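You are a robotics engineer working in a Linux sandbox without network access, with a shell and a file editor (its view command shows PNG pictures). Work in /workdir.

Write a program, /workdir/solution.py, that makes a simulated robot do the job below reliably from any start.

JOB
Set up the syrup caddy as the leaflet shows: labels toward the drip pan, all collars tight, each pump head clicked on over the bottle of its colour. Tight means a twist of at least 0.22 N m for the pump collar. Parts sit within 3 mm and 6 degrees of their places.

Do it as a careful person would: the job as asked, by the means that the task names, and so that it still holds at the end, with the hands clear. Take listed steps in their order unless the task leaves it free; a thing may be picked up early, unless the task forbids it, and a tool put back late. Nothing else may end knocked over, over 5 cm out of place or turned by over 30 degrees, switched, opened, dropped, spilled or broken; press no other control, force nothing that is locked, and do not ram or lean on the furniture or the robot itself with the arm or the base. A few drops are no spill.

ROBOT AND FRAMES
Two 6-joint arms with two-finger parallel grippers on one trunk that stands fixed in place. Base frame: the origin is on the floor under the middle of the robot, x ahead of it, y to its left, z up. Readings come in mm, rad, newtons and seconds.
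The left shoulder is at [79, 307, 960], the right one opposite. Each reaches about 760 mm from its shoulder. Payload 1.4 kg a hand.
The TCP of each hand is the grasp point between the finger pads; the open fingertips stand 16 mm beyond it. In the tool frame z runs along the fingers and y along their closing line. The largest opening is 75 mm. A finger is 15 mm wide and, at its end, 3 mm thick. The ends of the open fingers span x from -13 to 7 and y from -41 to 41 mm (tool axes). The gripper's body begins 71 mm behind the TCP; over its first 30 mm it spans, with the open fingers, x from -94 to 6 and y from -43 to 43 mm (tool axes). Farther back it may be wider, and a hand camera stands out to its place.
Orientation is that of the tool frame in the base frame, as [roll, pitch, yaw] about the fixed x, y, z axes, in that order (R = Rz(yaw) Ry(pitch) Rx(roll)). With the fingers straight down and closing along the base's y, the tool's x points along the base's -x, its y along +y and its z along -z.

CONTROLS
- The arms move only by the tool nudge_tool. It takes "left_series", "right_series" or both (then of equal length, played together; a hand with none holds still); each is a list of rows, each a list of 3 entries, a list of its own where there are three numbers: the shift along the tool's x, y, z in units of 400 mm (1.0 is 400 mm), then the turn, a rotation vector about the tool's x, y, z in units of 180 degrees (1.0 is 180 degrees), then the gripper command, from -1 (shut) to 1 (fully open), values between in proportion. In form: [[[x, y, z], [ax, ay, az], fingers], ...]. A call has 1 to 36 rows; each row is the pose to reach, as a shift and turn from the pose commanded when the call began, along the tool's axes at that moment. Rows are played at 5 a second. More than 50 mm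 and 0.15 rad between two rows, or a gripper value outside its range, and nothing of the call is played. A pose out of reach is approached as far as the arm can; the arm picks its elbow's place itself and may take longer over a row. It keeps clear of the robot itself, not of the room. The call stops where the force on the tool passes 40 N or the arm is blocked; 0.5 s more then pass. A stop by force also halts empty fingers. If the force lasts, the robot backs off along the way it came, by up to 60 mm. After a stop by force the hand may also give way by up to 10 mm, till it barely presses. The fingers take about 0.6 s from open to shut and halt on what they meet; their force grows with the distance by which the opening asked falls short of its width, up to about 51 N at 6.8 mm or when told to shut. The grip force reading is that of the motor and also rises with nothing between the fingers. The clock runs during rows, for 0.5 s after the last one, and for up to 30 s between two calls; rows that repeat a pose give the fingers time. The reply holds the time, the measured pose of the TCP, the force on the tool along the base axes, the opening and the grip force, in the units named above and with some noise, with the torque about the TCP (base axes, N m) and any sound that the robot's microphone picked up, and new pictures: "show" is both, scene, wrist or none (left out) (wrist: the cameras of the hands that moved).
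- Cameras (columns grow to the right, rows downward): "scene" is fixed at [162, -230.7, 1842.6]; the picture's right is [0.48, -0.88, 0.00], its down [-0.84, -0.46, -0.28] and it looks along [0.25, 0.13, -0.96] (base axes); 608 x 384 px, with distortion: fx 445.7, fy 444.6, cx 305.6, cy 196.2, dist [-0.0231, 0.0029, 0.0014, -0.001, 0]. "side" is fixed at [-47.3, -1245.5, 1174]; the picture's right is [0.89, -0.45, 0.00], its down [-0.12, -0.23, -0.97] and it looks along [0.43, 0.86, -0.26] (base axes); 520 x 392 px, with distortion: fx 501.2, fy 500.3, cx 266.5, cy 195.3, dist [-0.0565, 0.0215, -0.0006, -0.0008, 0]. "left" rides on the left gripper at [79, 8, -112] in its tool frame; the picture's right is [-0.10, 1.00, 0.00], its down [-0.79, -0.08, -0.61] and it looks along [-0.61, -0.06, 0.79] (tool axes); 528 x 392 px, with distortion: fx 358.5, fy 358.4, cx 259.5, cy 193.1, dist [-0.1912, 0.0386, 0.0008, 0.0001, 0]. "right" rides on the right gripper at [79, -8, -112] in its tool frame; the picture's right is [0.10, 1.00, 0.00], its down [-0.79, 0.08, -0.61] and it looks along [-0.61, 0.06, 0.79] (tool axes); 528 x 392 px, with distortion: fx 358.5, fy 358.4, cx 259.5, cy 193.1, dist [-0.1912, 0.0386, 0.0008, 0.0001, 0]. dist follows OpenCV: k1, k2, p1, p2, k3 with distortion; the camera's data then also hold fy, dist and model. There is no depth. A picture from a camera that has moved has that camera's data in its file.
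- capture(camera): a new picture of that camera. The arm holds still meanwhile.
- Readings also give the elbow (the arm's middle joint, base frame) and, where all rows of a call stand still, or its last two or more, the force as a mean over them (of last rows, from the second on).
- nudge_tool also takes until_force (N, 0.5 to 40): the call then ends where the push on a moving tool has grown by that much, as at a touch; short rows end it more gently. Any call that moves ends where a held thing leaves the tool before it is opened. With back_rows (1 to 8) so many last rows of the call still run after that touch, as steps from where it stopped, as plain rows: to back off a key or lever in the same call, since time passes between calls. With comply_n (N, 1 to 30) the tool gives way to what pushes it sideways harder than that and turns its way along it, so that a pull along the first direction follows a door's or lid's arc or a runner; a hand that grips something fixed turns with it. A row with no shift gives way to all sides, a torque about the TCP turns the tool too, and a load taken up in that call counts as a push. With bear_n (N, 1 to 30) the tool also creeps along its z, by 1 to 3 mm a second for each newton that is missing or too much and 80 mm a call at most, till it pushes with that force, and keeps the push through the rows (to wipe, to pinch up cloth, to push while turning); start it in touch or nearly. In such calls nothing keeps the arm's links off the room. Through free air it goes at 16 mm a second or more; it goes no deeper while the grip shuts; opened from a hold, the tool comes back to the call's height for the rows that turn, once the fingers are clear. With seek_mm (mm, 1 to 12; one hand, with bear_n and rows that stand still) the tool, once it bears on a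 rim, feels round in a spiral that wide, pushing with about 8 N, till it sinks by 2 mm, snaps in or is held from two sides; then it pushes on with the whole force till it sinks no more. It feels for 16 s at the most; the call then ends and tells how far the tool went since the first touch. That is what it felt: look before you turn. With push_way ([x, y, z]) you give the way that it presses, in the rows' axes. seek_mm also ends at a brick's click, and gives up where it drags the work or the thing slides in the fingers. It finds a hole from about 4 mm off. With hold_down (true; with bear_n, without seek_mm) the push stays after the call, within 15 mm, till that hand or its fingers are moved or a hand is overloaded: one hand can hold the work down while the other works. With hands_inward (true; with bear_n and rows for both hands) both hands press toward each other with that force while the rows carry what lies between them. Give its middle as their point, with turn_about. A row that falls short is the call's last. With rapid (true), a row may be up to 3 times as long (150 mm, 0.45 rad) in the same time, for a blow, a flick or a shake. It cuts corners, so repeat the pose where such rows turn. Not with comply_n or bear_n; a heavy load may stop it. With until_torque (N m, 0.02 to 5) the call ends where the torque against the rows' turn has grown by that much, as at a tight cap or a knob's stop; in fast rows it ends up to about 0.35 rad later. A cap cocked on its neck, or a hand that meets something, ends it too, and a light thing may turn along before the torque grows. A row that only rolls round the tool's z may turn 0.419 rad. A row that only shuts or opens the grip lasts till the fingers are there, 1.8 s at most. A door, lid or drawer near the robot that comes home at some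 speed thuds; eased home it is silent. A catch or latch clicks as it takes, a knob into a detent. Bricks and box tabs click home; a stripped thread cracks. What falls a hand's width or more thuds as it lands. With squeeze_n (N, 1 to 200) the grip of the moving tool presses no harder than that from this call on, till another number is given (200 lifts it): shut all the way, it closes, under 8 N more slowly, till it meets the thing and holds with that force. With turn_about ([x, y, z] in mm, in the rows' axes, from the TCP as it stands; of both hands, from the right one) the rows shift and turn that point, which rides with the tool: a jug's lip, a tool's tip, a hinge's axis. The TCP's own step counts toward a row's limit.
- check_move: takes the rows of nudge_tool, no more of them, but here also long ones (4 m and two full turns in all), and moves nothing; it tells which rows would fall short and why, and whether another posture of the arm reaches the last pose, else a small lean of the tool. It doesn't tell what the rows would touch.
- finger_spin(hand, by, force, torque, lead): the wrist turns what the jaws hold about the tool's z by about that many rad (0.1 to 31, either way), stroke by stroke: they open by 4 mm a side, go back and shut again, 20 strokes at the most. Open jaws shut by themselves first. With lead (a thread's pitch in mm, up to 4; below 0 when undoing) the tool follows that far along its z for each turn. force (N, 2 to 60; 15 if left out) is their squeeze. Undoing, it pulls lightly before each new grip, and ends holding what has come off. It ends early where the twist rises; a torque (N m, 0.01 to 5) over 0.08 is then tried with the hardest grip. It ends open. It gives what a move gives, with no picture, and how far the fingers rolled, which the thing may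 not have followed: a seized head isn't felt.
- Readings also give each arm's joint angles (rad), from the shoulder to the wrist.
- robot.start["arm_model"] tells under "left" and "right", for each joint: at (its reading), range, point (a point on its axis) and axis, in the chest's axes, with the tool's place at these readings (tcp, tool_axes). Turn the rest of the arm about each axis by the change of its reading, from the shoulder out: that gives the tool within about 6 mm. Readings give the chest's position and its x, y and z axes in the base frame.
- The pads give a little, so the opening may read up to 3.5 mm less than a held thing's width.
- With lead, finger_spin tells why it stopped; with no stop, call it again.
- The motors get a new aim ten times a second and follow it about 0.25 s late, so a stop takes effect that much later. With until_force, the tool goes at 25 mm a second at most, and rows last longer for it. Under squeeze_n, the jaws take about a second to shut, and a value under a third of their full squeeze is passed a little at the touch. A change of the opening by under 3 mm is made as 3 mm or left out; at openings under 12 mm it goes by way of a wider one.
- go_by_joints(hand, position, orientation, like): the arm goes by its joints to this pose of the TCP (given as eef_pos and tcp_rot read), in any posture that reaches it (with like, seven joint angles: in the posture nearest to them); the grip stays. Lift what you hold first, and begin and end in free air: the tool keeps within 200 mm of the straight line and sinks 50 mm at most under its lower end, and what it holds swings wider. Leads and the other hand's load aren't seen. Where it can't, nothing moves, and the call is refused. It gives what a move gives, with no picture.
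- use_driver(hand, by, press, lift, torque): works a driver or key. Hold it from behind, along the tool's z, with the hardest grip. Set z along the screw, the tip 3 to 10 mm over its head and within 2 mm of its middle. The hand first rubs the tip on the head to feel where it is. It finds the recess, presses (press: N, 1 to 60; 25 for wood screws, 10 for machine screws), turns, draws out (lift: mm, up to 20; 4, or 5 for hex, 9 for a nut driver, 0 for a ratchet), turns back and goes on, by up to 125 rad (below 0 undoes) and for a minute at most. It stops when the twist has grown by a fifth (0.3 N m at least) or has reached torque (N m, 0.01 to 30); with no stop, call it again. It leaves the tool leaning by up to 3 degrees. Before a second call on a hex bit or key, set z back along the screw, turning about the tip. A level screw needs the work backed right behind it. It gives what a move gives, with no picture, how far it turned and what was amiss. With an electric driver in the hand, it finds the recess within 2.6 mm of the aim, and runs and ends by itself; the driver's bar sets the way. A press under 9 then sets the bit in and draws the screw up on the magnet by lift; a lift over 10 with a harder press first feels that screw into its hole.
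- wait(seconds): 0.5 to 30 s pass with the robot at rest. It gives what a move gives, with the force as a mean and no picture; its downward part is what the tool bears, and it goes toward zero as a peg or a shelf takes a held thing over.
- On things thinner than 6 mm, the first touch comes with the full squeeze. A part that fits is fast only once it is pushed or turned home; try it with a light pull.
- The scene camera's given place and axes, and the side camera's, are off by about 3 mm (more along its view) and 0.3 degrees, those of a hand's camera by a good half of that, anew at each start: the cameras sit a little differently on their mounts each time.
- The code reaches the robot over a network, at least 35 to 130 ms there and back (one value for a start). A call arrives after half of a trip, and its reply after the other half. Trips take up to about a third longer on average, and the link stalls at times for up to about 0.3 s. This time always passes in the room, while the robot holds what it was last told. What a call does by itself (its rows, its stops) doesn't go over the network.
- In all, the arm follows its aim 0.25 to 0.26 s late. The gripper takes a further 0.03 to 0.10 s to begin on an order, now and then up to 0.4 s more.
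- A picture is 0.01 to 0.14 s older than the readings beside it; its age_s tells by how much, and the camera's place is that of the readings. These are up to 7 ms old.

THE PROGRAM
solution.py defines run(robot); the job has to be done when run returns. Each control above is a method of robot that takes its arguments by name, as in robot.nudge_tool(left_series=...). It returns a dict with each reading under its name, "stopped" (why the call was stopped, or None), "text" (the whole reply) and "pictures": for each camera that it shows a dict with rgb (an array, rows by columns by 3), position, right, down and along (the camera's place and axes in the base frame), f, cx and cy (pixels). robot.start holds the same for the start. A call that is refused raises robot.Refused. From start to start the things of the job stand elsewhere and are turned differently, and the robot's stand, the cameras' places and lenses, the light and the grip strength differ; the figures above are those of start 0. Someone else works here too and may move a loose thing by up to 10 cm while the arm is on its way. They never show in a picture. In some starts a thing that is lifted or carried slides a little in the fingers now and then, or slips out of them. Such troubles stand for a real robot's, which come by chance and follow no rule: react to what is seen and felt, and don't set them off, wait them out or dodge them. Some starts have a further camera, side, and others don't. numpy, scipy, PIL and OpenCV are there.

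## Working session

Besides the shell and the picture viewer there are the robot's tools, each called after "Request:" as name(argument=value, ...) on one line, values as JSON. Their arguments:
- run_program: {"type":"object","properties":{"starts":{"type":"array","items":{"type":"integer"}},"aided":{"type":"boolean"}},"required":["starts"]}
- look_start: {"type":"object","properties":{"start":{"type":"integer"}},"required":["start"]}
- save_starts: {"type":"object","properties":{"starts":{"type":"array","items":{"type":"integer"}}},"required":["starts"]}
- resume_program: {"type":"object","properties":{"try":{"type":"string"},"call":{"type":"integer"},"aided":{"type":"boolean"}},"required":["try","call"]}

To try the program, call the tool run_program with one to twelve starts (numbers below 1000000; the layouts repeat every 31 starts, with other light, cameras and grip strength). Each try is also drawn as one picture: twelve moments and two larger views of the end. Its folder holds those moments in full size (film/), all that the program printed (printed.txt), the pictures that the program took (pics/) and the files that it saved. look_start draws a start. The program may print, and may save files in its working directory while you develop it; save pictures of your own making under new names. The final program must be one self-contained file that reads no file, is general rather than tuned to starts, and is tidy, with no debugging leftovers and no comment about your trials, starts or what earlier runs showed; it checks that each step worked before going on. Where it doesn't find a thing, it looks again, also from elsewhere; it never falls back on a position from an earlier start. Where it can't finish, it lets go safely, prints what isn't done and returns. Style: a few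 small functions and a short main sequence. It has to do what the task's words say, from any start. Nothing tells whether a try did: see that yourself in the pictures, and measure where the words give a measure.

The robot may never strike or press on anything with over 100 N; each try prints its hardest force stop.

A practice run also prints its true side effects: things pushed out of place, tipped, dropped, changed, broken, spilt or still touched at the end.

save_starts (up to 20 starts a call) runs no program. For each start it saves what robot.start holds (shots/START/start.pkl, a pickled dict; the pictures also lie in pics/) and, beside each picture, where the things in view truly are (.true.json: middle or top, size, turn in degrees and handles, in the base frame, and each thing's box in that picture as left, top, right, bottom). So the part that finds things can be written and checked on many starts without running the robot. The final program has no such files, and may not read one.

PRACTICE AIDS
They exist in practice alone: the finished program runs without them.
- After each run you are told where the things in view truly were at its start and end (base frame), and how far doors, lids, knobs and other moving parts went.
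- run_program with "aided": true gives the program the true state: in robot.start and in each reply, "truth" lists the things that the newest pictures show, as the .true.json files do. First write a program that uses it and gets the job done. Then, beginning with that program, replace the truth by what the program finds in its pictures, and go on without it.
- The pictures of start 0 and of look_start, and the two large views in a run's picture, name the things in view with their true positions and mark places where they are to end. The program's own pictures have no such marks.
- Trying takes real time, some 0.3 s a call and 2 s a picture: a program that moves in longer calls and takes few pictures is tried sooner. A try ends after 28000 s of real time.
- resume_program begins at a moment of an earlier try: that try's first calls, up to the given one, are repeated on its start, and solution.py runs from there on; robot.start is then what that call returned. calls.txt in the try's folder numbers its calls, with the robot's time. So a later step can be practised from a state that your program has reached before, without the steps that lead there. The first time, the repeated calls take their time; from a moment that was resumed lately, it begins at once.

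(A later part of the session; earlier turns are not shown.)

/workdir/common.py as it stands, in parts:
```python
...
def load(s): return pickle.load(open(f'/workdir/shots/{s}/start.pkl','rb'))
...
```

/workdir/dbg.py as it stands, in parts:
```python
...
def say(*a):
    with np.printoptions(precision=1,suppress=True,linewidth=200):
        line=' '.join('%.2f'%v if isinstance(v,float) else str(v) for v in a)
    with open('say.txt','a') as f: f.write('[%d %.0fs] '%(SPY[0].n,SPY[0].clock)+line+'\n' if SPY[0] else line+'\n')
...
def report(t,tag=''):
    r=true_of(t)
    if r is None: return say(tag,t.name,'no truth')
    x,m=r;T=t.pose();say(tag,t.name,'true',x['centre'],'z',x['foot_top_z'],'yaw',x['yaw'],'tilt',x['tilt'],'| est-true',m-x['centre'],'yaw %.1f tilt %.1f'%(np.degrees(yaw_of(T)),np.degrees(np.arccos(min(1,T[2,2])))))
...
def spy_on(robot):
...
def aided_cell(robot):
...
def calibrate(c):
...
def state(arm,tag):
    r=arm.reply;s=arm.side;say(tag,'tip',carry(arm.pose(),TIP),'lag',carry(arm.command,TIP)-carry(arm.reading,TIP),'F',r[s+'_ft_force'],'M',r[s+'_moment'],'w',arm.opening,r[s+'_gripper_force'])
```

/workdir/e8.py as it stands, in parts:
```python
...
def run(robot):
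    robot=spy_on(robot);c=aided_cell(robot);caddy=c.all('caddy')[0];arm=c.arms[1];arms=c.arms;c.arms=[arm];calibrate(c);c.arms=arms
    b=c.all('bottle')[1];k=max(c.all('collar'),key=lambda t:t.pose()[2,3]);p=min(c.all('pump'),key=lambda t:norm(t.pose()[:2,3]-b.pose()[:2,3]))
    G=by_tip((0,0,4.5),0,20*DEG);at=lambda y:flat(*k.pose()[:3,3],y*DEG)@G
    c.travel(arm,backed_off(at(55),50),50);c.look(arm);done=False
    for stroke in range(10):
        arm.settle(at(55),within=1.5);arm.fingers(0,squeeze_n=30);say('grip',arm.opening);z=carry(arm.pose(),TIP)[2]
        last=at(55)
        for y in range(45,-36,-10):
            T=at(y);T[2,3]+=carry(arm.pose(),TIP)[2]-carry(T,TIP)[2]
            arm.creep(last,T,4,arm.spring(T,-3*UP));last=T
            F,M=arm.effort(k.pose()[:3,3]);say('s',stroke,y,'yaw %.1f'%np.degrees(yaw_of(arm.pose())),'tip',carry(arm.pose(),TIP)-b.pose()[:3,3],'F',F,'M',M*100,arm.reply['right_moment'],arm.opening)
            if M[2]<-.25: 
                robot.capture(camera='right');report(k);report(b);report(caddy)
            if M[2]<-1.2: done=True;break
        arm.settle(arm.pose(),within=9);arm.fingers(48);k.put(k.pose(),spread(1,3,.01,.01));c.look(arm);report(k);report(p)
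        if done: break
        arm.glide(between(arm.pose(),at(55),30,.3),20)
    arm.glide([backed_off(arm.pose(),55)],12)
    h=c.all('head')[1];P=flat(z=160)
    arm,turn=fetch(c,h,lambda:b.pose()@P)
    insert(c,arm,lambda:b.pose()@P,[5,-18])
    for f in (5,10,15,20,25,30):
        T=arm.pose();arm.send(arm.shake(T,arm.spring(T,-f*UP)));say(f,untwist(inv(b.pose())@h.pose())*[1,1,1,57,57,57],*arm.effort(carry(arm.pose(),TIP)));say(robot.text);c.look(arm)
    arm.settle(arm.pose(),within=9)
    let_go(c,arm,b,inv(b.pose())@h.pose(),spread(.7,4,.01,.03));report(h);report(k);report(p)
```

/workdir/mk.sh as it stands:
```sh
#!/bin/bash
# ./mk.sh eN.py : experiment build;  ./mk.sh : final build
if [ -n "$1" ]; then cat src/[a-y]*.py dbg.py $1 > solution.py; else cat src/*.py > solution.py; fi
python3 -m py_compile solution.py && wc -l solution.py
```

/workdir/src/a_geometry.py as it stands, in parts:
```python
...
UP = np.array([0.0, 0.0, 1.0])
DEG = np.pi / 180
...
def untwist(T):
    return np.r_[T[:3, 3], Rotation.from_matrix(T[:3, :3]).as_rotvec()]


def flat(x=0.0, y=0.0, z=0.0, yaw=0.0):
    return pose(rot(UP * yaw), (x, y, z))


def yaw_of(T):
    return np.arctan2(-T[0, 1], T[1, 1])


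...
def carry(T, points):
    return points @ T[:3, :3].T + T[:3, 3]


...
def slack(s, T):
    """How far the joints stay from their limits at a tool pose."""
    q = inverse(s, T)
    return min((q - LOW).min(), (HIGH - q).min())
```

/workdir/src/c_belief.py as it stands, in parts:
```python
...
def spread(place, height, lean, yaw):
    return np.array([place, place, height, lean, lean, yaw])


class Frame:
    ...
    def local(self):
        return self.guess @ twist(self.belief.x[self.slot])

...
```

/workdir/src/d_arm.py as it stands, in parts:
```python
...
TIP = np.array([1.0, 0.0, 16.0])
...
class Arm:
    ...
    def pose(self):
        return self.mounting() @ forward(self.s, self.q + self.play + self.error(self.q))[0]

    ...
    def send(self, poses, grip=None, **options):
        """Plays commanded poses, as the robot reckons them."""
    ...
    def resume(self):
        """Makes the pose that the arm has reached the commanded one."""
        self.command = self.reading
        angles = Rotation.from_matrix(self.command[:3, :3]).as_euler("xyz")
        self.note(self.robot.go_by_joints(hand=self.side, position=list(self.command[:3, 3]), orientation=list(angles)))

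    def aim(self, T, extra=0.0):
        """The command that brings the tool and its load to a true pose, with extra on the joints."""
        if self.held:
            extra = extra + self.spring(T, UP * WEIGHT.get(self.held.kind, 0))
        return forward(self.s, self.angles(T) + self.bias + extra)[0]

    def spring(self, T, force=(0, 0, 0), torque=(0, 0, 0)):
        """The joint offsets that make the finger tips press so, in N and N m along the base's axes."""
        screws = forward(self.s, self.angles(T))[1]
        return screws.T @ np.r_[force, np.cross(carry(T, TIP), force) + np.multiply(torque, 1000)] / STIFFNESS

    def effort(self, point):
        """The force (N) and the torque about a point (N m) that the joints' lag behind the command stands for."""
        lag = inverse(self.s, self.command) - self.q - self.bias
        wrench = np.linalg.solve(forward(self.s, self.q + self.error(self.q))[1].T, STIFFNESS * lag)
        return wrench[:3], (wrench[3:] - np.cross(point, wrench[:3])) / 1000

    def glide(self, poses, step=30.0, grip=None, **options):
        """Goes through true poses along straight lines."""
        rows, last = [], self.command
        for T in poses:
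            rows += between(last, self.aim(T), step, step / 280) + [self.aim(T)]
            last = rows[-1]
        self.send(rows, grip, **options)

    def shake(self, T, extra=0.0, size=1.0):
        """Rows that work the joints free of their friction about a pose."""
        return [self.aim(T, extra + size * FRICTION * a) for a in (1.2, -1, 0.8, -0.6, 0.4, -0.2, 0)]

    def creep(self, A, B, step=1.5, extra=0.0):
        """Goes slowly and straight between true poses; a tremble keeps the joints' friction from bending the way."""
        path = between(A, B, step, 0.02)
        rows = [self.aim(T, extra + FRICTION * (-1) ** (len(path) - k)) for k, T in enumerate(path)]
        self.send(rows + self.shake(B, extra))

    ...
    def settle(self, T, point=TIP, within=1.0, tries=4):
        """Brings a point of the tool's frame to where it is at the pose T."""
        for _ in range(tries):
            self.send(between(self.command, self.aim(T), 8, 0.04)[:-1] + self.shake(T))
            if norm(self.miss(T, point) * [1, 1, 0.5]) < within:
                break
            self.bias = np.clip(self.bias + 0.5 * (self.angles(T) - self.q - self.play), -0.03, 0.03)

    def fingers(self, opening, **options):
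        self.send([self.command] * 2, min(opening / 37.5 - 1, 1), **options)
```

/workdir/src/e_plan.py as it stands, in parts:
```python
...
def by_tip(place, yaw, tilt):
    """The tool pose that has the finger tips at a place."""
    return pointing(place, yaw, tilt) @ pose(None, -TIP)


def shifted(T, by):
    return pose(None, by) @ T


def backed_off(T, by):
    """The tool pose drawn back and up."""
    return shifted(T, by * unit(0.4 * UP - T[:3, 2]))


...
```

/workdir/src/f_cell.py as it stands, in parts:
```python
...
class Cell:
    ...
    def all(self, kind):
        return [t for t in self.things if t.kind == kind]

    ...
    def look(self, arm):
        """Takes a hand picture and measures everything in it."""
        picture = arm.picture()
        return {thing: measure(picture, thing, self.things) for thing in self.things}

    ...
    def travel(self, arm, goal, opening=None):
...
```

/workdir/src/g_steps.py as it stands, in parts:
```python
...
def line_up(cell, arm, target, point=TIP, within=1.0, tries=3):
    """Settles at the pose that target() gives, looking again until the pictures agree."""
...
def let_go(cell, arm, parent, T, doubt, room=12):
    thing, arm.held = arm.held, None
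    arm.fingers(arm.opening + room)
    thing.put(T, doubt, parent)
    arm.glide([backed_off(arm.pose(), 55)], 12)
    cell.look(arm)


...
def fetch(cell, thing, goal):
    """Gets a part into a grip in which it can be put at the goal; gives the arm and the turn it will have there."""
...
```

```bash
cd /workdir && sed -n '150,400p' runs/013_start28/say.txt | cut -c1-260 | grep -v "caddy true" | tail -110; cat runs/013_start28/printed.txt | tail -20
```

```text
[161 1123s] s 7 -15 yaw -14.8 tip [ -1.4  -2.3 123.4] F [ 4.1  2.5 -1.7] M [-66.7 113.6 -22.2] [0.0, -0.03, 0.03] 34.30
[162 1127s] s 7 -25 yaw -24.7 tip [ -1.3  -2.4 123.3] F [ 6.5  4.  -0.9] M [-102.1  185.4  -38.7] [-0.03, -0.01, 0.01] 34.30
[163 1127s]  collar true [480.0, -171.0, 879.0] z [871.0, 887.0] yaw 28.00 tilt 1 | est-true [ 0.9  0.8 -0.8] yaw 4.9 tilt 0.5
[163 1127s]  red bottle true [480.0, -171.0, 815.0] z [752.0, 879.0] yaw -102.00 tilt 1 | est-true [ 0.8  1.1 -0.9] yaw -101.5 tilt 0.1
[164 1131s] s 7 -35 yaw -34.5 tip [ -1.3  -2.1 123.4] F [ 5.8  3.8 -1.1] M [-97.1 164.7 -43.1] [-0.06, 0.04, 0.0] 34.30
[165 1131s]  collar true [480.0, -171.0, 878.0] z [870.0, 886.0] yaw 18.00 tilt 1 | est-true [0.9 0.8 0.2] yaw 4.9 tilt 0.5
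[165 1131s]  red bottle true [480.0, -170.0, 815.0] z [752.0, 878.0] yaw -103.00 tilt 1 | est-true [ 0.8  0.1 -0.9] yaw -101.5 tilt 0.1
[168 1135s]  collar true [480.0, -170.0, 878.0] z [871.0, 886.0] yaw 18.00 tilt 0 | est-true [ 0.8 -0.3 -0.3] yaw 4.9 tilt 0.6
[168 1135s]  pump true [480.0, -170.0, 845.0] z [778.0, 912.0] yaw -71.00 tilt 0 | est-true [ 0.5  0.2 -1.1] yaw -74.1 tilt 0.2
[172 1148s] grip 33.70
[173 1152s] s 8 45 yaw 45.0 tip [  0.5  -4.  122.6] F [-5.6  0.3 -4.4] M [   9.5 -156.7  -27.1] [-0.11, -0.02, -0.01] 33.70
[174 1152s]  collar true [483.0, -171.0, 879.0] z [870.0, 887.0] yaw 10.00 tilt 2 | est-true [-2.2  0.7 -1.3] yaw 4.9 tilt 0.6
[174 1152s]  red bottle true [481.0, -171.0, 816.0] z [752.0, 879.0] yaw -101.00 tilt 2 | est-true [-0.2  1.1 -1.8] yaw -101.5 tilt 0.1
[175 1156s] s 8 35 yaw 35.3 tip [  0.   -3.  122.3] F [-3.5 -0.2 -4.2] M [  15.4 -101.3  -17.7] [-0.05, -0.1, 0.05] 33.70
[176 1160s] s 8 25 yaw 25.2 tip [  0.5  -4.  122.4] F [-5.1  0.1 -4.8] M [  12.8 -148.7  -19.9] [-0.17, -0.01, 0.01] 33.70
[177 1163s] s 8 15 yaw 15.3 tip [  0.2  -3.6 122.6] F [-5.  -0.1 -4.8] M [  14.  -147.3  -16.6] [-0.15, -0.05, 0.04] 33.70
[178 1167s] s 8 5 yaw 5.4 tip [ -0.4  -3.7 122.2] F [ 0.8  1.8 -2.8] M [-40.5  20.9 -18.2] [-0.08, -0.11, 0.04] 33.70
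[179 1171s] s 8 -5 yaw -4.8 tip [ -1.1  -3.7 123. ] F [ 6.7  3.5 -1.3] M [-84.2 187.6 -25.1] [-0.1, -0.06, 0.03] 33.70
[180 1171s]  collar true [482.0, -172.0, 879.0] z [870.0, 887.0] yaw -39.00 tilt 2 | est-true [-1.2  1.7 -1.3] yaw 4.9 tilt 0.6
[180 1171s]  red bottle true [481.0, -171.0, 816.0] z [752.0, 880.0] yaw -102.00 tilt 2 | est-true [-0.2  1.1 -1.8] yaw -101.5 tilt 0.1
[181 1175s] s 8 -15 yaw -14.7 tip [ -1.3  -3.7 122.9] F [ 5.3  3.4 -1.3] M [-81.1 150.2 -29.5] [-0.01, -0.11, 0.03] 33.70
[182 1175s]  collar true [482.0, -173.0, 879.0] z [870.0, 887.0] yaw -49.00 tilt 2 | est-true [-1.2  2.7 -1.3] yaw 4.9 tilt 0.6
[182 1175s]  red bottle true [480.0, -171.0, 816.0] z [752.0, 880.0] yaw -102.00 tilt 2 | est-true [ 0.8  1.1 -1.8] yaw -101.5 tilt 0.1
[183 1179s] s 8 -25 yaw -24.8 tip [ -1.7  -3.  122.8] F [ 7.5  3.8 -0.6] M [-92.7 212.5 -37.1] [-0.07, -0.05, 0.04] 33.70
[184 1179s]  collar true [481.0, -173.0, 879.0] z [870.0, 887.0] yaw -59.00 tilt 2 | est-true [-0.2  2.7 -1.3] yaw 4.9 tilt 0.6
[184 1179s]  red bottle true [480.0, -171.0, 816.0] z [752.0, 880.0] yaw -102.00 tilt 2 | est-true [ 0.8  1.1 -1.8] yaw -101.5 tilt 0.1
[185 1183s] s 8 -35 yaw -34.4 tip [ -1.3  -2.9 122.9] F [ 0.8  1.5 -2.8] M [-35.4  20.8 -22.5] [-0.11, 0.02, 0.05] 33.70
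[188 1186s]  collar true [480.0, -170.0, 878.0] z [870.0, 886.0] yaw -69.00 tilt 0 | est-true [ 1.  -0.1 -1. ] yaw 4.9 tilt 0.6
[188 1186s]  pump true [480.0, -171.0, 845.0] z [778.0, 912.0] yaw -72.00 tilt 0 | est-true [ 0.4  1.1 -1.1] yaw -74.1 tilt 0.2
[191 1197s] grip 34.70
[192 1201s] s 9 45 yaw 45.4 tip [  0.4  -1.3 121.4] F [-2.8  0.8 -3.3] M [-16.2 -75.  -21. ] [-0.09, -0.05, 0.06] 34.30
[193 1205s] s 9 35 yaw 35.2 tip [  0.2  -1.8 121.2] F [-0.2  1.1 -3.1] M [-28.7  -9.  -12.9] [-0.11, 0.0, 0.01] 34.30
[194 1209s] s 9 25 yaw 25.2 tip [ -0.2  -1.9 120.9] F [-0.4  1.  -3.2] M [-27.8 -16.6 -13.2] [-0.07, -0.02, 0.04] 34.30
[195 1213s] s 9 15 yaw 15.1 tip [ -0.2  -2.3 120.7] F [-1.4  0.5 -3.6] M [-10.5 -45.1  -8.6] [-0.06, -0.03, 0.04] 34.30
[196 1217s] s 9 5 yaw 5.3 tip [ -0.3  -1.9 121.3] F [-0.3  1.  -3.4] M [-26.3 -15.4 -13.3] [-0.08, -0.04, 0.02] 34.30
[197 1221s] s 9 -5 yaw -4.7 tip [ -0.3  -2.1 121.4] F [ 1.4  1.9 -2.5] M [-51.2  37.8 -19.1] [-0.05, -0.07, 0.01] 34.30
[198 1224s] s 9 -15 yaw -14.7 tip [ -1.2  -2.2 121.4] F [ 6.6  4.  -1. ] M [-105.   185.3  -34.7] [-0.08, -0.03, 0.0] 34.30
[199 1224s]  collar true [480.0, -171.0, 878.0] z [870.0, 886.0] yaw -137.00 tilt 1 | est-true [ 1.   0.9 -1. ] yaw 4.9 tilt 0.6
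[199 1224s]  red bottle true [480.0, -171.0, 815.0] z [752.0, 879.0] yaw -102.00 tilt 1 | est-true [ 0.8  1.1 -0.8] yaw -101.6 tilt 0.1
[200 1228s] s 9 -25 yaw -24.9 tip [ -1.4  -2.1 121.4] F [10.1  5.5  0.2] M [-144.3  285.1  -48.5] [-0.02, -0.02, 0.02] 34.30
[201 1228s]  collar true [479.0, -171.0, 878.0] z [870.0, 886.0] yaw -147.00 tilt 1 | est-true [ 2.   0.9 -1. ] yaw 4.9 tilt 0.6
[201 1228s]  red bottle true [479.0, -171.0, 815.0] z [752.0, 879.0] yaw -102.00 tilt 1 | est-true [ 1.8  1.1 -0.8] yaw -101.6 tilt 0.1
[202 1232s] s 9 -35 yaw -34.8 tip [ -0.4  -1.7 121.3] F [ 2.6  2.3 -2.1] M [-62.5  72.1 -24.7] [-0.04, -0.06, 0.02] 34.30
[205 1236s]  collar true [480.0, -170.0, 877.0] z [870.0, 885.0] yaw -157.00 tilt 0 | est-true [ 1.   0.1 -0.4] yaw 5.0 tilt 0.7
[205 1236s]  pump true [480.0, -171.0, 845.0] z [778.0, 912.0] yaw -74.00 tilt 0 | est-true [ 0.4  1.1 -1.1] yaw -74.1 tilt 0.2
[207 1245s] move red head left True tilt 50.00 yaws [-136.  -42.] [ 481. -170.  911.]
[220 1276s]   look q=0.47 w=25.8 red head true [216.0, -48.0, 752.0] z [739.0, 766.0] yaw 161.00 tilt 1 | est-true [2.1 1.1 1.9] yaw 163.8 tilt 0.5
[222 1278s]   look q=0.53 w=25.8 red head true [215.0, -47.0, 771.0] z [758.0, 784.0] yaw 161.00 tilt 1 | est-true [1.9 1.5 1.1] yaw 163.8 tilt 0.9
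[224 1284s]   look q=0.42 w=25.8 red head true [461.0, -162.0, 941.0] z [927.0, 954.0] yaw -105.00 tilt 2 | est-true [-0.2  0.1  0.9] yaw -104.0 tilt 1.8
[229 1292s]   look q=0.42 w=25.8 red head true [464.0, -168.0, 924.0] z [911.0, 936.0] yaw -103.00 tilt 0 | est-true [-0.   0.7  1.2] yaw -102.0 tilt 0.8
[234 1301s]   look q=0.39 w=25.8 red head true [467.0, -169.0, 930.0] z [918.0, 943.0] yaw -103.00 tilt 1 | est-true [-0.4  1.5  1.5] yaw -102.0 tilt 0.1
[234 1301s] hover 5 [ 0.4 -0.2  7.8  0.1  0.  -0.3]
[235 1307s] down -18 [ 2.5  7.5 -3.7  2.1 -1.   0.4]
[235 1307s] down tip [ 490.1 -176.9  916.8] lag [ -5.6   4.1 -10.5] F [1.0, -1.3, 2.1] M [0.01, -0.01, 0.03] w 25.80 36.10
[236 1307s]   look q=0.42 w=25.8 red head true [473.0, -172.0, 920.0] z [906.0, 933.0] yaw -102.00 tilt 2 | est-true [-0.3  0.5 -0.1] yaw -101.4 tilt 2.3
[237 1310s] 5 [ -0.3   5.3 155.1   1.6  -0.2   0.6] [-2.5  3.8 -6.9] [-1.1 -0.9 -0.2]
[237 1310s] clock: 1309.6
left_eef_pos: [482.9, -161.5, 918.8]
left_tcp_rot: [-3.088, 0.843, 2.499]
left_ft_force: [-3.0, 3.1, 5.0]
left_moment: [0.02, -0.03, -0.02]
left_width: 25.8
left_gripper_force: 36.9
left_joint angles: [0.846, 0.887, 0.0, 0.986, 0.428, 1.669, 0.134]
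left_elbow: [209.1, 132.1, 1126.8]
right_eef_pos: [201.5, -481.6, 1009.8]
right_tcp_rot: [3.109, 0.016, 2.306]
right_ft_force: [0.4, 0.4, -0.2]
right_moment: [0.0, -0.05, 0.0]
right_width: 48.3
right_gripper_force: 0.0
right_joint angles: [-0.918, 0.0, 0.0, 1.705, 1.424, 1.536, -0.082]
right_elbow: [72.2, -316.0, 1224.1]
left joints allow a turn about the tool's z of: [2.269, -1.92]
chest position: [-0.1, 0.1, 960.1]
chest axes: [[1.0, 0.0, 0.0001], [0.0, 1.0, 0.0], [-0.0001, 0.0, 1.0]]
[238 1310s]   look q=0.42 w=25.8 red head true [472.0, -169.0, 919.0] z [905.0, 932.0] yaw -102.00 tilt 2 | est-true [-0.1  0.6  0.2] yaw -101.1 tilt 1.6
[239 1312s] 10 [ -3.3   2.  152.6   0.6   0.8   0.6] [ -8.5  11.1 -14.5] [-2.8 -2.6 -0.4]
[239 1312s] clock: 1312.3
left_eef_pos: [479.7, -158.5, 915.7]
left_tcp_rot: [-3.1, 0.817, 2.489]
left_ft_force: [-1.6, 1.4, 9.9]
left_moment: [-0.08, -0.07, -0.01]
left_width: 25.8
left_gripper_force: 36.9
left_joint angles: [0.846, 0.89, 0.0, 0.974, 0.463, 1.672, 0.133]
left_elbow: [209.0, 130.9, 1125.8]
right_eef_pos: [201.5, -481.6, 1009.8]
right_tcp_rot: [3.109, 0.016, 2.306]
right_ft_force: [-0.9, 0.8, 0.3]
right_moment: [-0.03, -0.05, 0.04]
right_width: 48.3
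right_gripper_force: 0.0
right_joint angles: [-0.92, 0.0, 0.0, 1.705, 1.424, 1.536, -0.082]
right_elbow: [72.2, -316.0, 1224.1]
left joints allow a turn about the tool's z of: [2.269, -1.92]
chest position: [-0.2, 0.2, 960.1]
chest axes: [[1.0, 0.0, 0.0002], [0.0, 1.0, -0.0001], [-0.0002, 0.0001, 1.0]]
[240 1312s]   look q=0.42 w=25.8 red head true [467.0, -169.0, 917.0] z [904.0, 930.0] yaw -102.00 tilt 1 | est-true [0.5 1.7 0.3] yaw -101.5 tilt 0.9
[241 1316s] !! nudge_tool stopped in row 8 (left hand): the arm was blocked; the commanded pose is now the measured one []
Traceback (most recent call last):
  File "solution.py", line 1012, in run
    T=arm.pose();arm.send(arm.shake(T,arm.spring(T,-f*UP)));say(f,untwist(inv(b.pose())@h.pose())*[1,1,1,57,57,57],*arm.effort(carry(arm.pose(),TIP)));say(robot.text);c.look(arm)
                 ~~~~~~~~^^^^^^^^^^^^^^^^^^^^^^^^^^^^^^^^^^
  File "solution.py", line 527, in send
    raise Interrupted(why)
<run_path>.Interrupted: stopped in row 8 (left hand): the arm was blocked; the commanded pose is now the measured one
```

```bash
cd /workdir && ls runs/013_start28 runs/010_start9 | head -40; python3 -c "
import json,glob
for f in glob.glob('shots/0/pics/*scene*.true.json'):
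    d=json.load(open(f)); print([k for k in d]); 
    for k in d:
        if k!='things': print(k,d[k])
    for t in d['things'][:30]: print({k:v for k,v in t.items() if k!='box'})
" | cut -c1-260; cat e7.py | head -60
```

```text
runs/010_start9:
calls.txt
film
film.png
log.pkl
pics
printed.txt
solution.py

runs/013_start28:
calls.txt
film
film.png
o
pics
printed.txt
say.txt
solution.py
['time_s', 'things']
time_s 0.0
{'name': 'syrup caddy', 'centre': [529.0, -218.0, 761.0], 'size': [240.0, 130.0, 42.0], 'yaw': -92.0, 'tilt': 0, 'foot_top_z': [740.0, 782.0]}
{'name': 'yellow syrup bottle', 'centre': [502.0, -42.0, 803.0], 'size': [46.0, 46.0, 126.0], 'yaw': 173.0, 'tilt': 0, 'foot_top_z': [740.0, 866.0]}
{'name': 'syrup pump', 'centre': [479.0, -461.0, 819.0], 'size': [24.0, 24.0, 134.0], 'yaw': -79.0, 'tilt': 0, 'foot_top_z': [752.0, 886.0]}
{'name': 'red syrup bottle', 'centre': [548.0, 140.0, 803.0], 'size': [46.0, 46.0, 126.0], 'yaw': 167.0, 'tilt': 0, 'foot_top_z': [740.0, 866.0]}
{'name': 'syrup pump', 'centre': [538.0, -449.0, 819.0], 'size': [24.0, 24.0, 134.0], 'yaw': -79.0, 'tilt': 0, 'foot_top_z': [752.0, 886.0]}
{'name': 'blue syrup bottle', 'centre': [589.0, 34.0, 803.0], 'size': [46.0, 46.0, 126.0], 'yaw': 38.0, 'tilt': 0, 'foot_top_z': [740.0, 866.0]}
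{'name': 'syrup pump', 'centre': [597.0, -438.0, 819.0], 'size': [24.0, 24.0, 134.0], 'yaw': -79.0, 'tilt': 0, 'foot_top_z': [752.0, 886.0]}
{'name': 'steel drip pan', 'centre': [333.0, -394.0, 749.0], 'size': [200.0, 40.0, 18.0], 'yaw': 99.0, 'tilt': 0, 'foot_top_z': [740.0, 758.0]}
{'name': 'pump collar', 'centre': [404.0, 84.0, 748.0], 'size': [36.0, 35.0, 16.0], 'yaw': -157.0, 'tilt': 0, 'foot_top_z': [740.0, 755.0]}
{'name': 'yellow pump head', 'centre': [475.0, 151.0, 752.0], 'size': [27.0, 56.0, 25.0], 'yaw': -18.0, 'tilt': 0, 'foot_top_z': [740.0, 765.0]}
{'name': 'pump collar', 'centre': [370.0, -253.0, 748.0], 'size': [36.0, 35.0, 16.0], 'yaw': 165.0, 'tilt': 0, 'foot_top_z': [740.0, 755.0]}
{'name': 'red pump head', 'centre': [435.0, -38.0, 752.0], 'size': [27.0, 56.0, 25.0], 'yaw': -11.0, 'tilt': 0, 'foot_top_z': [740.0, 765.0]}
{'name': 'pump collar', 'centre': [408.0, -181.0, 748.0], 'size': [36.0, 35.0, 16.0], 'yaw': -61.0, 'tilt': 0, 'foot_top_z': [740.0, 755.0]}
{'name': 'blue pump head', 'centre': [367.0, 3.0, 752.0], 'size': [27.0, 56.0, 25.0], 'yaw': -20.0, 'tilt': 0, 'foot_top_z': [740.0, 765.0]}
{'name': 'white welcome box right back ear', 'centre': [385.0, 476.0, 741.0], 'handles': [[389.0, 456.0, 741.0]], 'moves': 'turns', 'axis': [-1.0, 0.0, 0.0], 'pivot': [384.0, 503.0, 741.0], 'now': 0.0, 'shut_open': [90.0, 0.0]}
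{'name': 'white welcome box right lid wing', 'centre': [394.0, 362.0, 741.0], 'handles': [[381.0, 351.0, 741.0]], 'moves': 'turns', 'axis': [0.0, 1.0, 0.0], 'pivot': [413.0, 365.0, 741.0], 'now': 0.0, 'shut_open': [90.0, 0.0]}
def insert(cell,arm,seat,stages,low=np.zeros(3)):
    thing=arm.held
    target=lambda h: seat()@flat(z=h)@inv(thing.local())
    cell.travel(arm,target(stages[0]+8));cell.look(arm)
    for h0,h1 in zip(stages,stages[1:]):
        line_up(cell,arm,lambda:target(h0),carry(thing.local(),low),.9,3)
        say('hover',h0,untwist(inv(seat())@thing.pose())*[1,1,1,57,57,57])
        arm.creep(target(h0),target(h1),1.5 if h0-h1<40 else 3);d=untwist(inv(seat())@thing.pose())*[1,1,1,57,57,57];say('down',h1,d);state(arm,'down');cell.look(arm)
def run(robot):
    robot=spy_on(robot);c=aided_cell(robot);calibrate(c);caddy=c.all('caddy')[0]
    bs=c.all('bottle');ps=sorted(c.all('pump'),key=lambda t:t.pose()[0,3])
    for b,p in zip(bs,ps):
        P=flat(z=26)
        arm,turn=fetch(c,p,lambda:b.pose()@P)
        insert(c,arm,lambda:b.pose()@P@turn,[106,40,-4])
        let_go(c,arm,b,P,spread(.7,1.5,.01,.01));report(p);report(b)
    b=bs[1];k=c.all('collar')[1];P=flat(z=120)
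    arm,turn=fetch(c,k,lambda:b.pose()@P)
    insert(c,arm,lambda:b.pose()@P@turn,[45,32,-10])
    let_go(c,arm,b,P,spread(.7,4,.01,.01));report(k);report(b)
```

View /workdir/runs/010_start9/film.png

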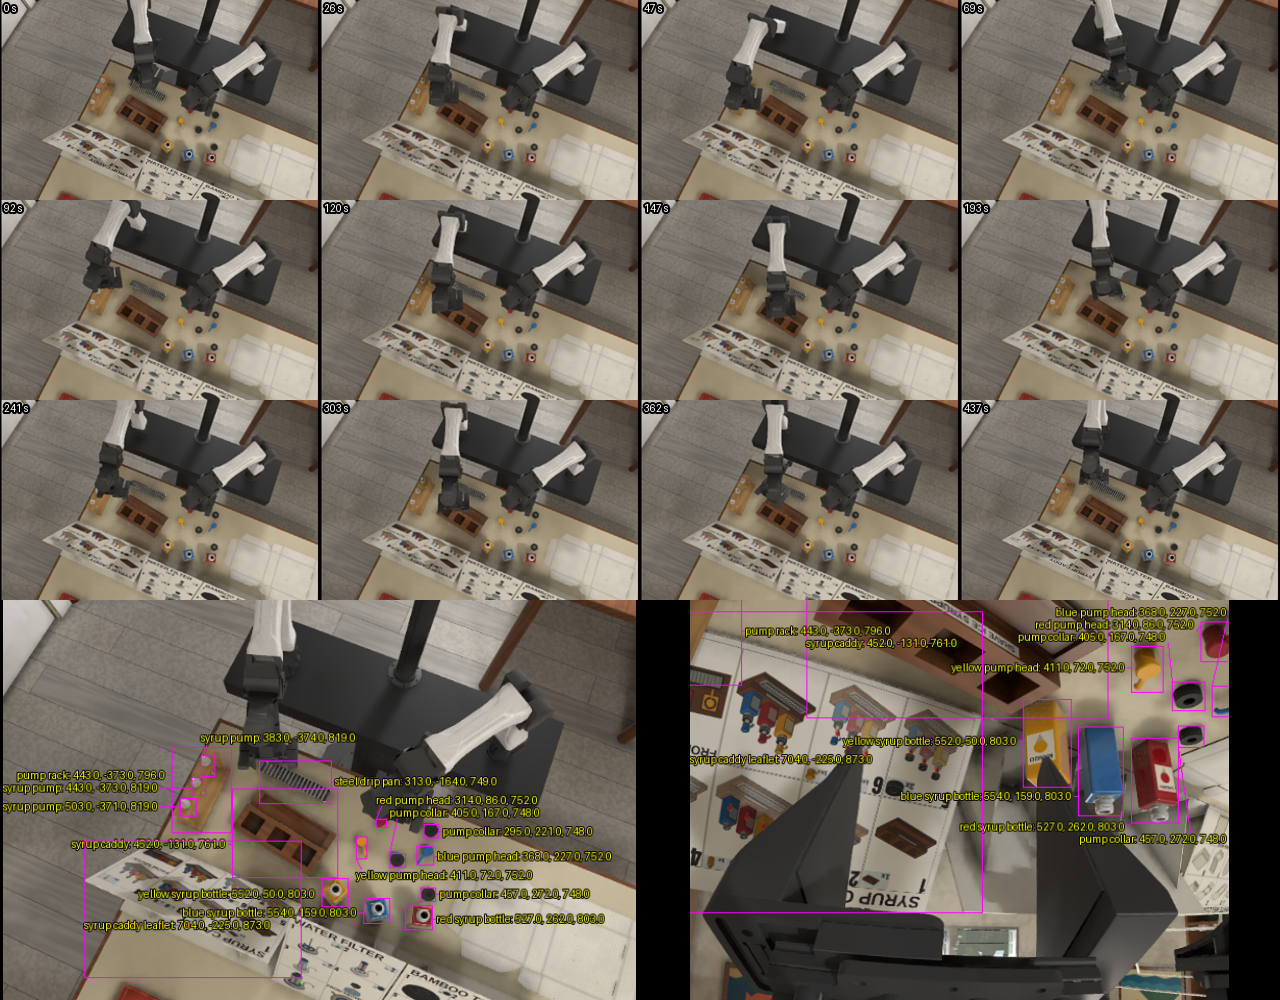

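```bash
cd /workdir
cat > e9.py <<'E'
def insert(cell,arm,seat,h0,h1,low=np.zeros(3)):
    thing=arm.held
    target=lambda h: seat()@flat(z=h)@inv(thing.local())
    cell.travel(arm,target(h0+8));cell.look(arm)
    line_up(cell,arm,lambda:target(h0),carry(thing.local(),low),.9,2)
    say('hover',h0,untwist(inv(seat())@thing.pose())*[1,1,1,57,57,57])
    arm.creep(target(h0),target(h1),1.5);arm.send(arm.shake(target(h1),arm.spring(target(h1),-2.5*UP)));d=untwist(inv(seat())@thing.pose())*[1,1,1,57,57,57];say('down',h1,d);state(arm,'down');cell.look(arm)
def tr(robot,arm,*things):
    robot.capture(camera=arm.side)
    for t in things: report(t)
def press(c,robot,arm,b,h,mode):
    top=b.pose()@flat(z=177);best=None
    for tilt in np.arange(0,45,3)*DEG:
        for y in np.arange(-180,180,15)*DEG:
            T=by_tip(top[:3,3],y,tilt)
            if min(slack(arm.s,T),slack(arm.s,shifted(T,UP*25)))>.15:
                e=arm.spring(T,-25*UP);cost=norm(e[3:])
                if slack(arm.s,arm.aim(T,e))>0 and(best is None or cost<best[0]): best=cost,T,e,y,tilt
    _,T,e,y,tilt=best;say('press',mode,arm.side,'yaw/tilt',np.degrees([y,tilt]),'e25',e*1000)
    c.travel(arm,shifted(T,UP*25),0);c.look(arm);T=by_tip((b.pose()@flat(z=177))[:3,3],y,tilt);arm.settle(shifted(T,UP*5));arm.creep(shifted(T,UP*5),T)
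    for f in (4,8,12,16,20,24,28):
        try:
            if mode=='spring': arm.send(arm.shake(T,arm.spring(T,-f*UP)))
            else:
                arm.send([arm.command]*12,bear_n=f,push_way=list(arm.command[:3,:3].T@-UP))
        except (Interrupted,robot.Refused) as x: say('X',f,x);break
        say(f,'tip',carry(arm.pose(),TIP)-carry(T,TIP),'turn',untwist(inv(T)@arm.pose())[3:]*57,'lag',untwist(inv(arm.reading)@arm.command)*[1,1,1,57,57,57],'F',arm.reply[arm.side+'_ft_force'])
        if f==8 or mode!='spring': say([l for l in robot.text.split('\n') if not l.startswith(('left','right','chest'))])
        tr(robot,arm,h)
    if mode!='spring': arm.resume()
    arm.glide([shifted(T,UP*25)],12);tr(robot,arm,h,b,c.all('caddy')[0])
def run(robot):
    robot=spy_on(robot);c=aided_cell(robot);caddy=c.all('caddy')[0];arm=c.arms[1];calibrate(c)
    b=c.all('bottle')[1];k=max(c.all('collar'),key=lambda t:t.pose()[2,3]);p=min(c.all('pump'),key=lambda t:norm(t.pose()[:2,3]-b.pose()[:2,3]))
    G=by_tip((0,0,4.5),0,15*DEG);z=[0.];at=lambda y:flat(*(k.pose()[:3,3]+UP*z[0]),y*DEG)@G
    c.travel(arm,backed_off(at(70),50),50);c.look(arm);done=False
    def arc(a,b_,n): return [arm.aim(at(y)) for y in np.linspace(a,b_,n)]
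    for stroke in range(14):
        arm.settle(at(70),within=2,tries=2);arm.fingers(0,squeeze_n=14)
        try:
            arm.send(arc(70,-50,17)[1:]+[arm.aim(at(-50))]*2,until_torque=.15)
        except Interrupted as x: done=True
        say('stroke',stroke,'yaw %.1f'%np.degrees(yaw_of(arm.pose())),'tip',carry(arm.pose(),TIP)-b.pose()[:3,3],arm.reply['right_moment'],arm.reply['right_ft_force'],arm.opening,arm.reply['right_gripper_force'])
        tr(robot,arm,k)
        y=np.degrees(yaw_of(arm.pose()));z[0]-=.66*(70-y)/120
        arm.fingers(47);arm.send(arc(y,70,17))
        if done and stroke>4: break
        done=False
    c.look(arm);arm.settle(at(70),within=1.5);arm.fingers(0,squeeze_n=200);say('hard',arm.opening,arm.reply['right_gripper_force']);tr(robot,arm,k,b,caddy,p)
    for y in range(67,-20,-3):
        try: arm.send(arm.shake(at(y)))
        except Interrupted as x: say('X',x);break
        M=arm.reply['right_moment'];say('ramp',y,'yaw %.1f'%np.degrees(yaw_of(arm.pose())),M,arm.reply['right_ft_force'],arm.opening);tr(robot,arm,k,caddy)
        if abs(M[2])>1.2: break
    arm.settle(arm.pose(),within=9);arm.fingers(48);arm.glide([backed_off(arm.pose(),55)],12);c.look(arm);report(k);report(b);report(p);report(caddy)
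    for i,a,mode in ((1,1,'spring'),(2,0,'bear'),(0,0,'spring')):
      try:
        b=c.all('bottle')[i];h=[t for t in c.all('head') if t.colour==b.colour][0];P=flat(z=152)
        arm,turn=fetch(c,h,lambda:b.pose()@P)
        insert(c,arm,lambda:b.pose()@P,13,1)
        arm.settle(arm.pose(),within=9)
        let_go(c,arm,b,inv(b.pose())@h.pose(),spread(.7,2,.01,.03));report(h)
        press(c,robot,c.arms[a],b,h,mode)
      except (Interrupted,Failed,TypeError) as x: say('XX',repr(x))
E
./mk.sh e9.py
```

```text
1044 solution.py
```

Request:
resume_program(try="012_start28", call=395, aided=true)

```text
start 28: the program ran to its end; ended at 1135 s after 256 calls; force stops 0; side effects: sy head1 on the floor; sy head0 is still touched; picture: runs/014_start28/film.png
truly, at the start (base frame, mm): syrup caddy middle [452.0, -165.0, 761.0], turned -101.0 degrees; yellow syrup bottle middle [260.0, 124.0, 803.0], turned 38.0 degrees; syrup pump middle [330.0, -351.0, 819.0], turned -94.0 degrees; red syrup bottle middle [485.0, 303.0, 803.0], turned 131.0 degrees; syrup pump middle [390.0, -356.0, 819.0], turned -94.0 degrees; blue syrup bottle middle [493.0, 60.0, 803.0], turned -4.0 degrees; syrup pump middle [449.0, -360.0, 819.0], turned -94.0 degrees; steel drip pan middle [294.0, -121.0, 749.0], turned 92.0 degrees; pump collar middle [221.0, 222.0, 748.0], turned 0.0 degrees; yellow pump head middle [388.0, 135.0, 752.0], turned -104.0 degrees; pump collar middle [377.0, 37.0, 748.0], turned 34.0 degrees; red pump head middle [216.0, -49.0, 752.0], turned 165.0 degrees; pump collar middle [498.0, 129.0, 748.0], turned 16.0 degrees; blue pump head middle [294.0, 277.0, 752.0], turned -84.0 degrees; white welcome box right lid wing middle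 [294.0, 462.0, 741.0], turned to 0.0 degrees (shut 90.0, open 0.0); pump rack middle [390.0, -356.0, 796.0], turned -4.0 degrees
truly, at the end (base frame, mm): syrup caddy middle [452.0, -165.0, 761.0], turned -101.0 degrees; yellow syrup bottle middle [495.0, -93.0, 815.0], turned -101.0 degrees; syrup pump middle [496.0, -93.0, 845.0], turned -72.0 degrees; red syrup bottle middle [479.0, -170.0, 815.0], turned -101.0 degrees; syrup pump middle [479.0, -170.0, 845.0], turned -81.0 degrees; blue syrup bottle middle [466.0, -246.0, 815.0], turned -101.0 degrees; syrup pump middle [466.0, -246.0, 845.0], turned -87.0 degrees; steel drip pan middle [415.0, -155.0, 765.0], turned 79.0 degrees; pump collar middle [221.0, 222.0, 748.0], turned 0.0 degrees; yellow pump head middle [402.0, 123.0, 753.0], turned -72.0 degrees; pump collar middle [479.0, -170.0, 876.0], turned -36.0 degrees; red pump head middle [671.0, -143.0, 9.0], turned 2.0 degrees; pump collar middle [498.0, 129.0, 748.0], turned 16.0 degrees; blue pump head middle [298.0, 288.0, 749.0], turned -131.0 degrees; white welcome box lid flap middle [395.0, 359.0, 741.0], turned to 0.0 degrees (shut 90.0, open 0.0); filter leaflet middle [656.0, 115.0, 873.0], turned 90.0 degrees
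truly, parts that move: white welcome box right lid wing turns from 90 (shut) to 0 (open) degrees: 0 at the start, 0 to 0 on the way, 0 at the end; white welcome box right back ear turns from 90 (shut) to 0 (open) degrees: 0 at the start, 0 to 0 on the way, 0 at the end; white welcome box lid flap turns from 90 (shut) to 0 (open) degrees: 0 at the start, 0 to 0 on the way, 0 at the end
```

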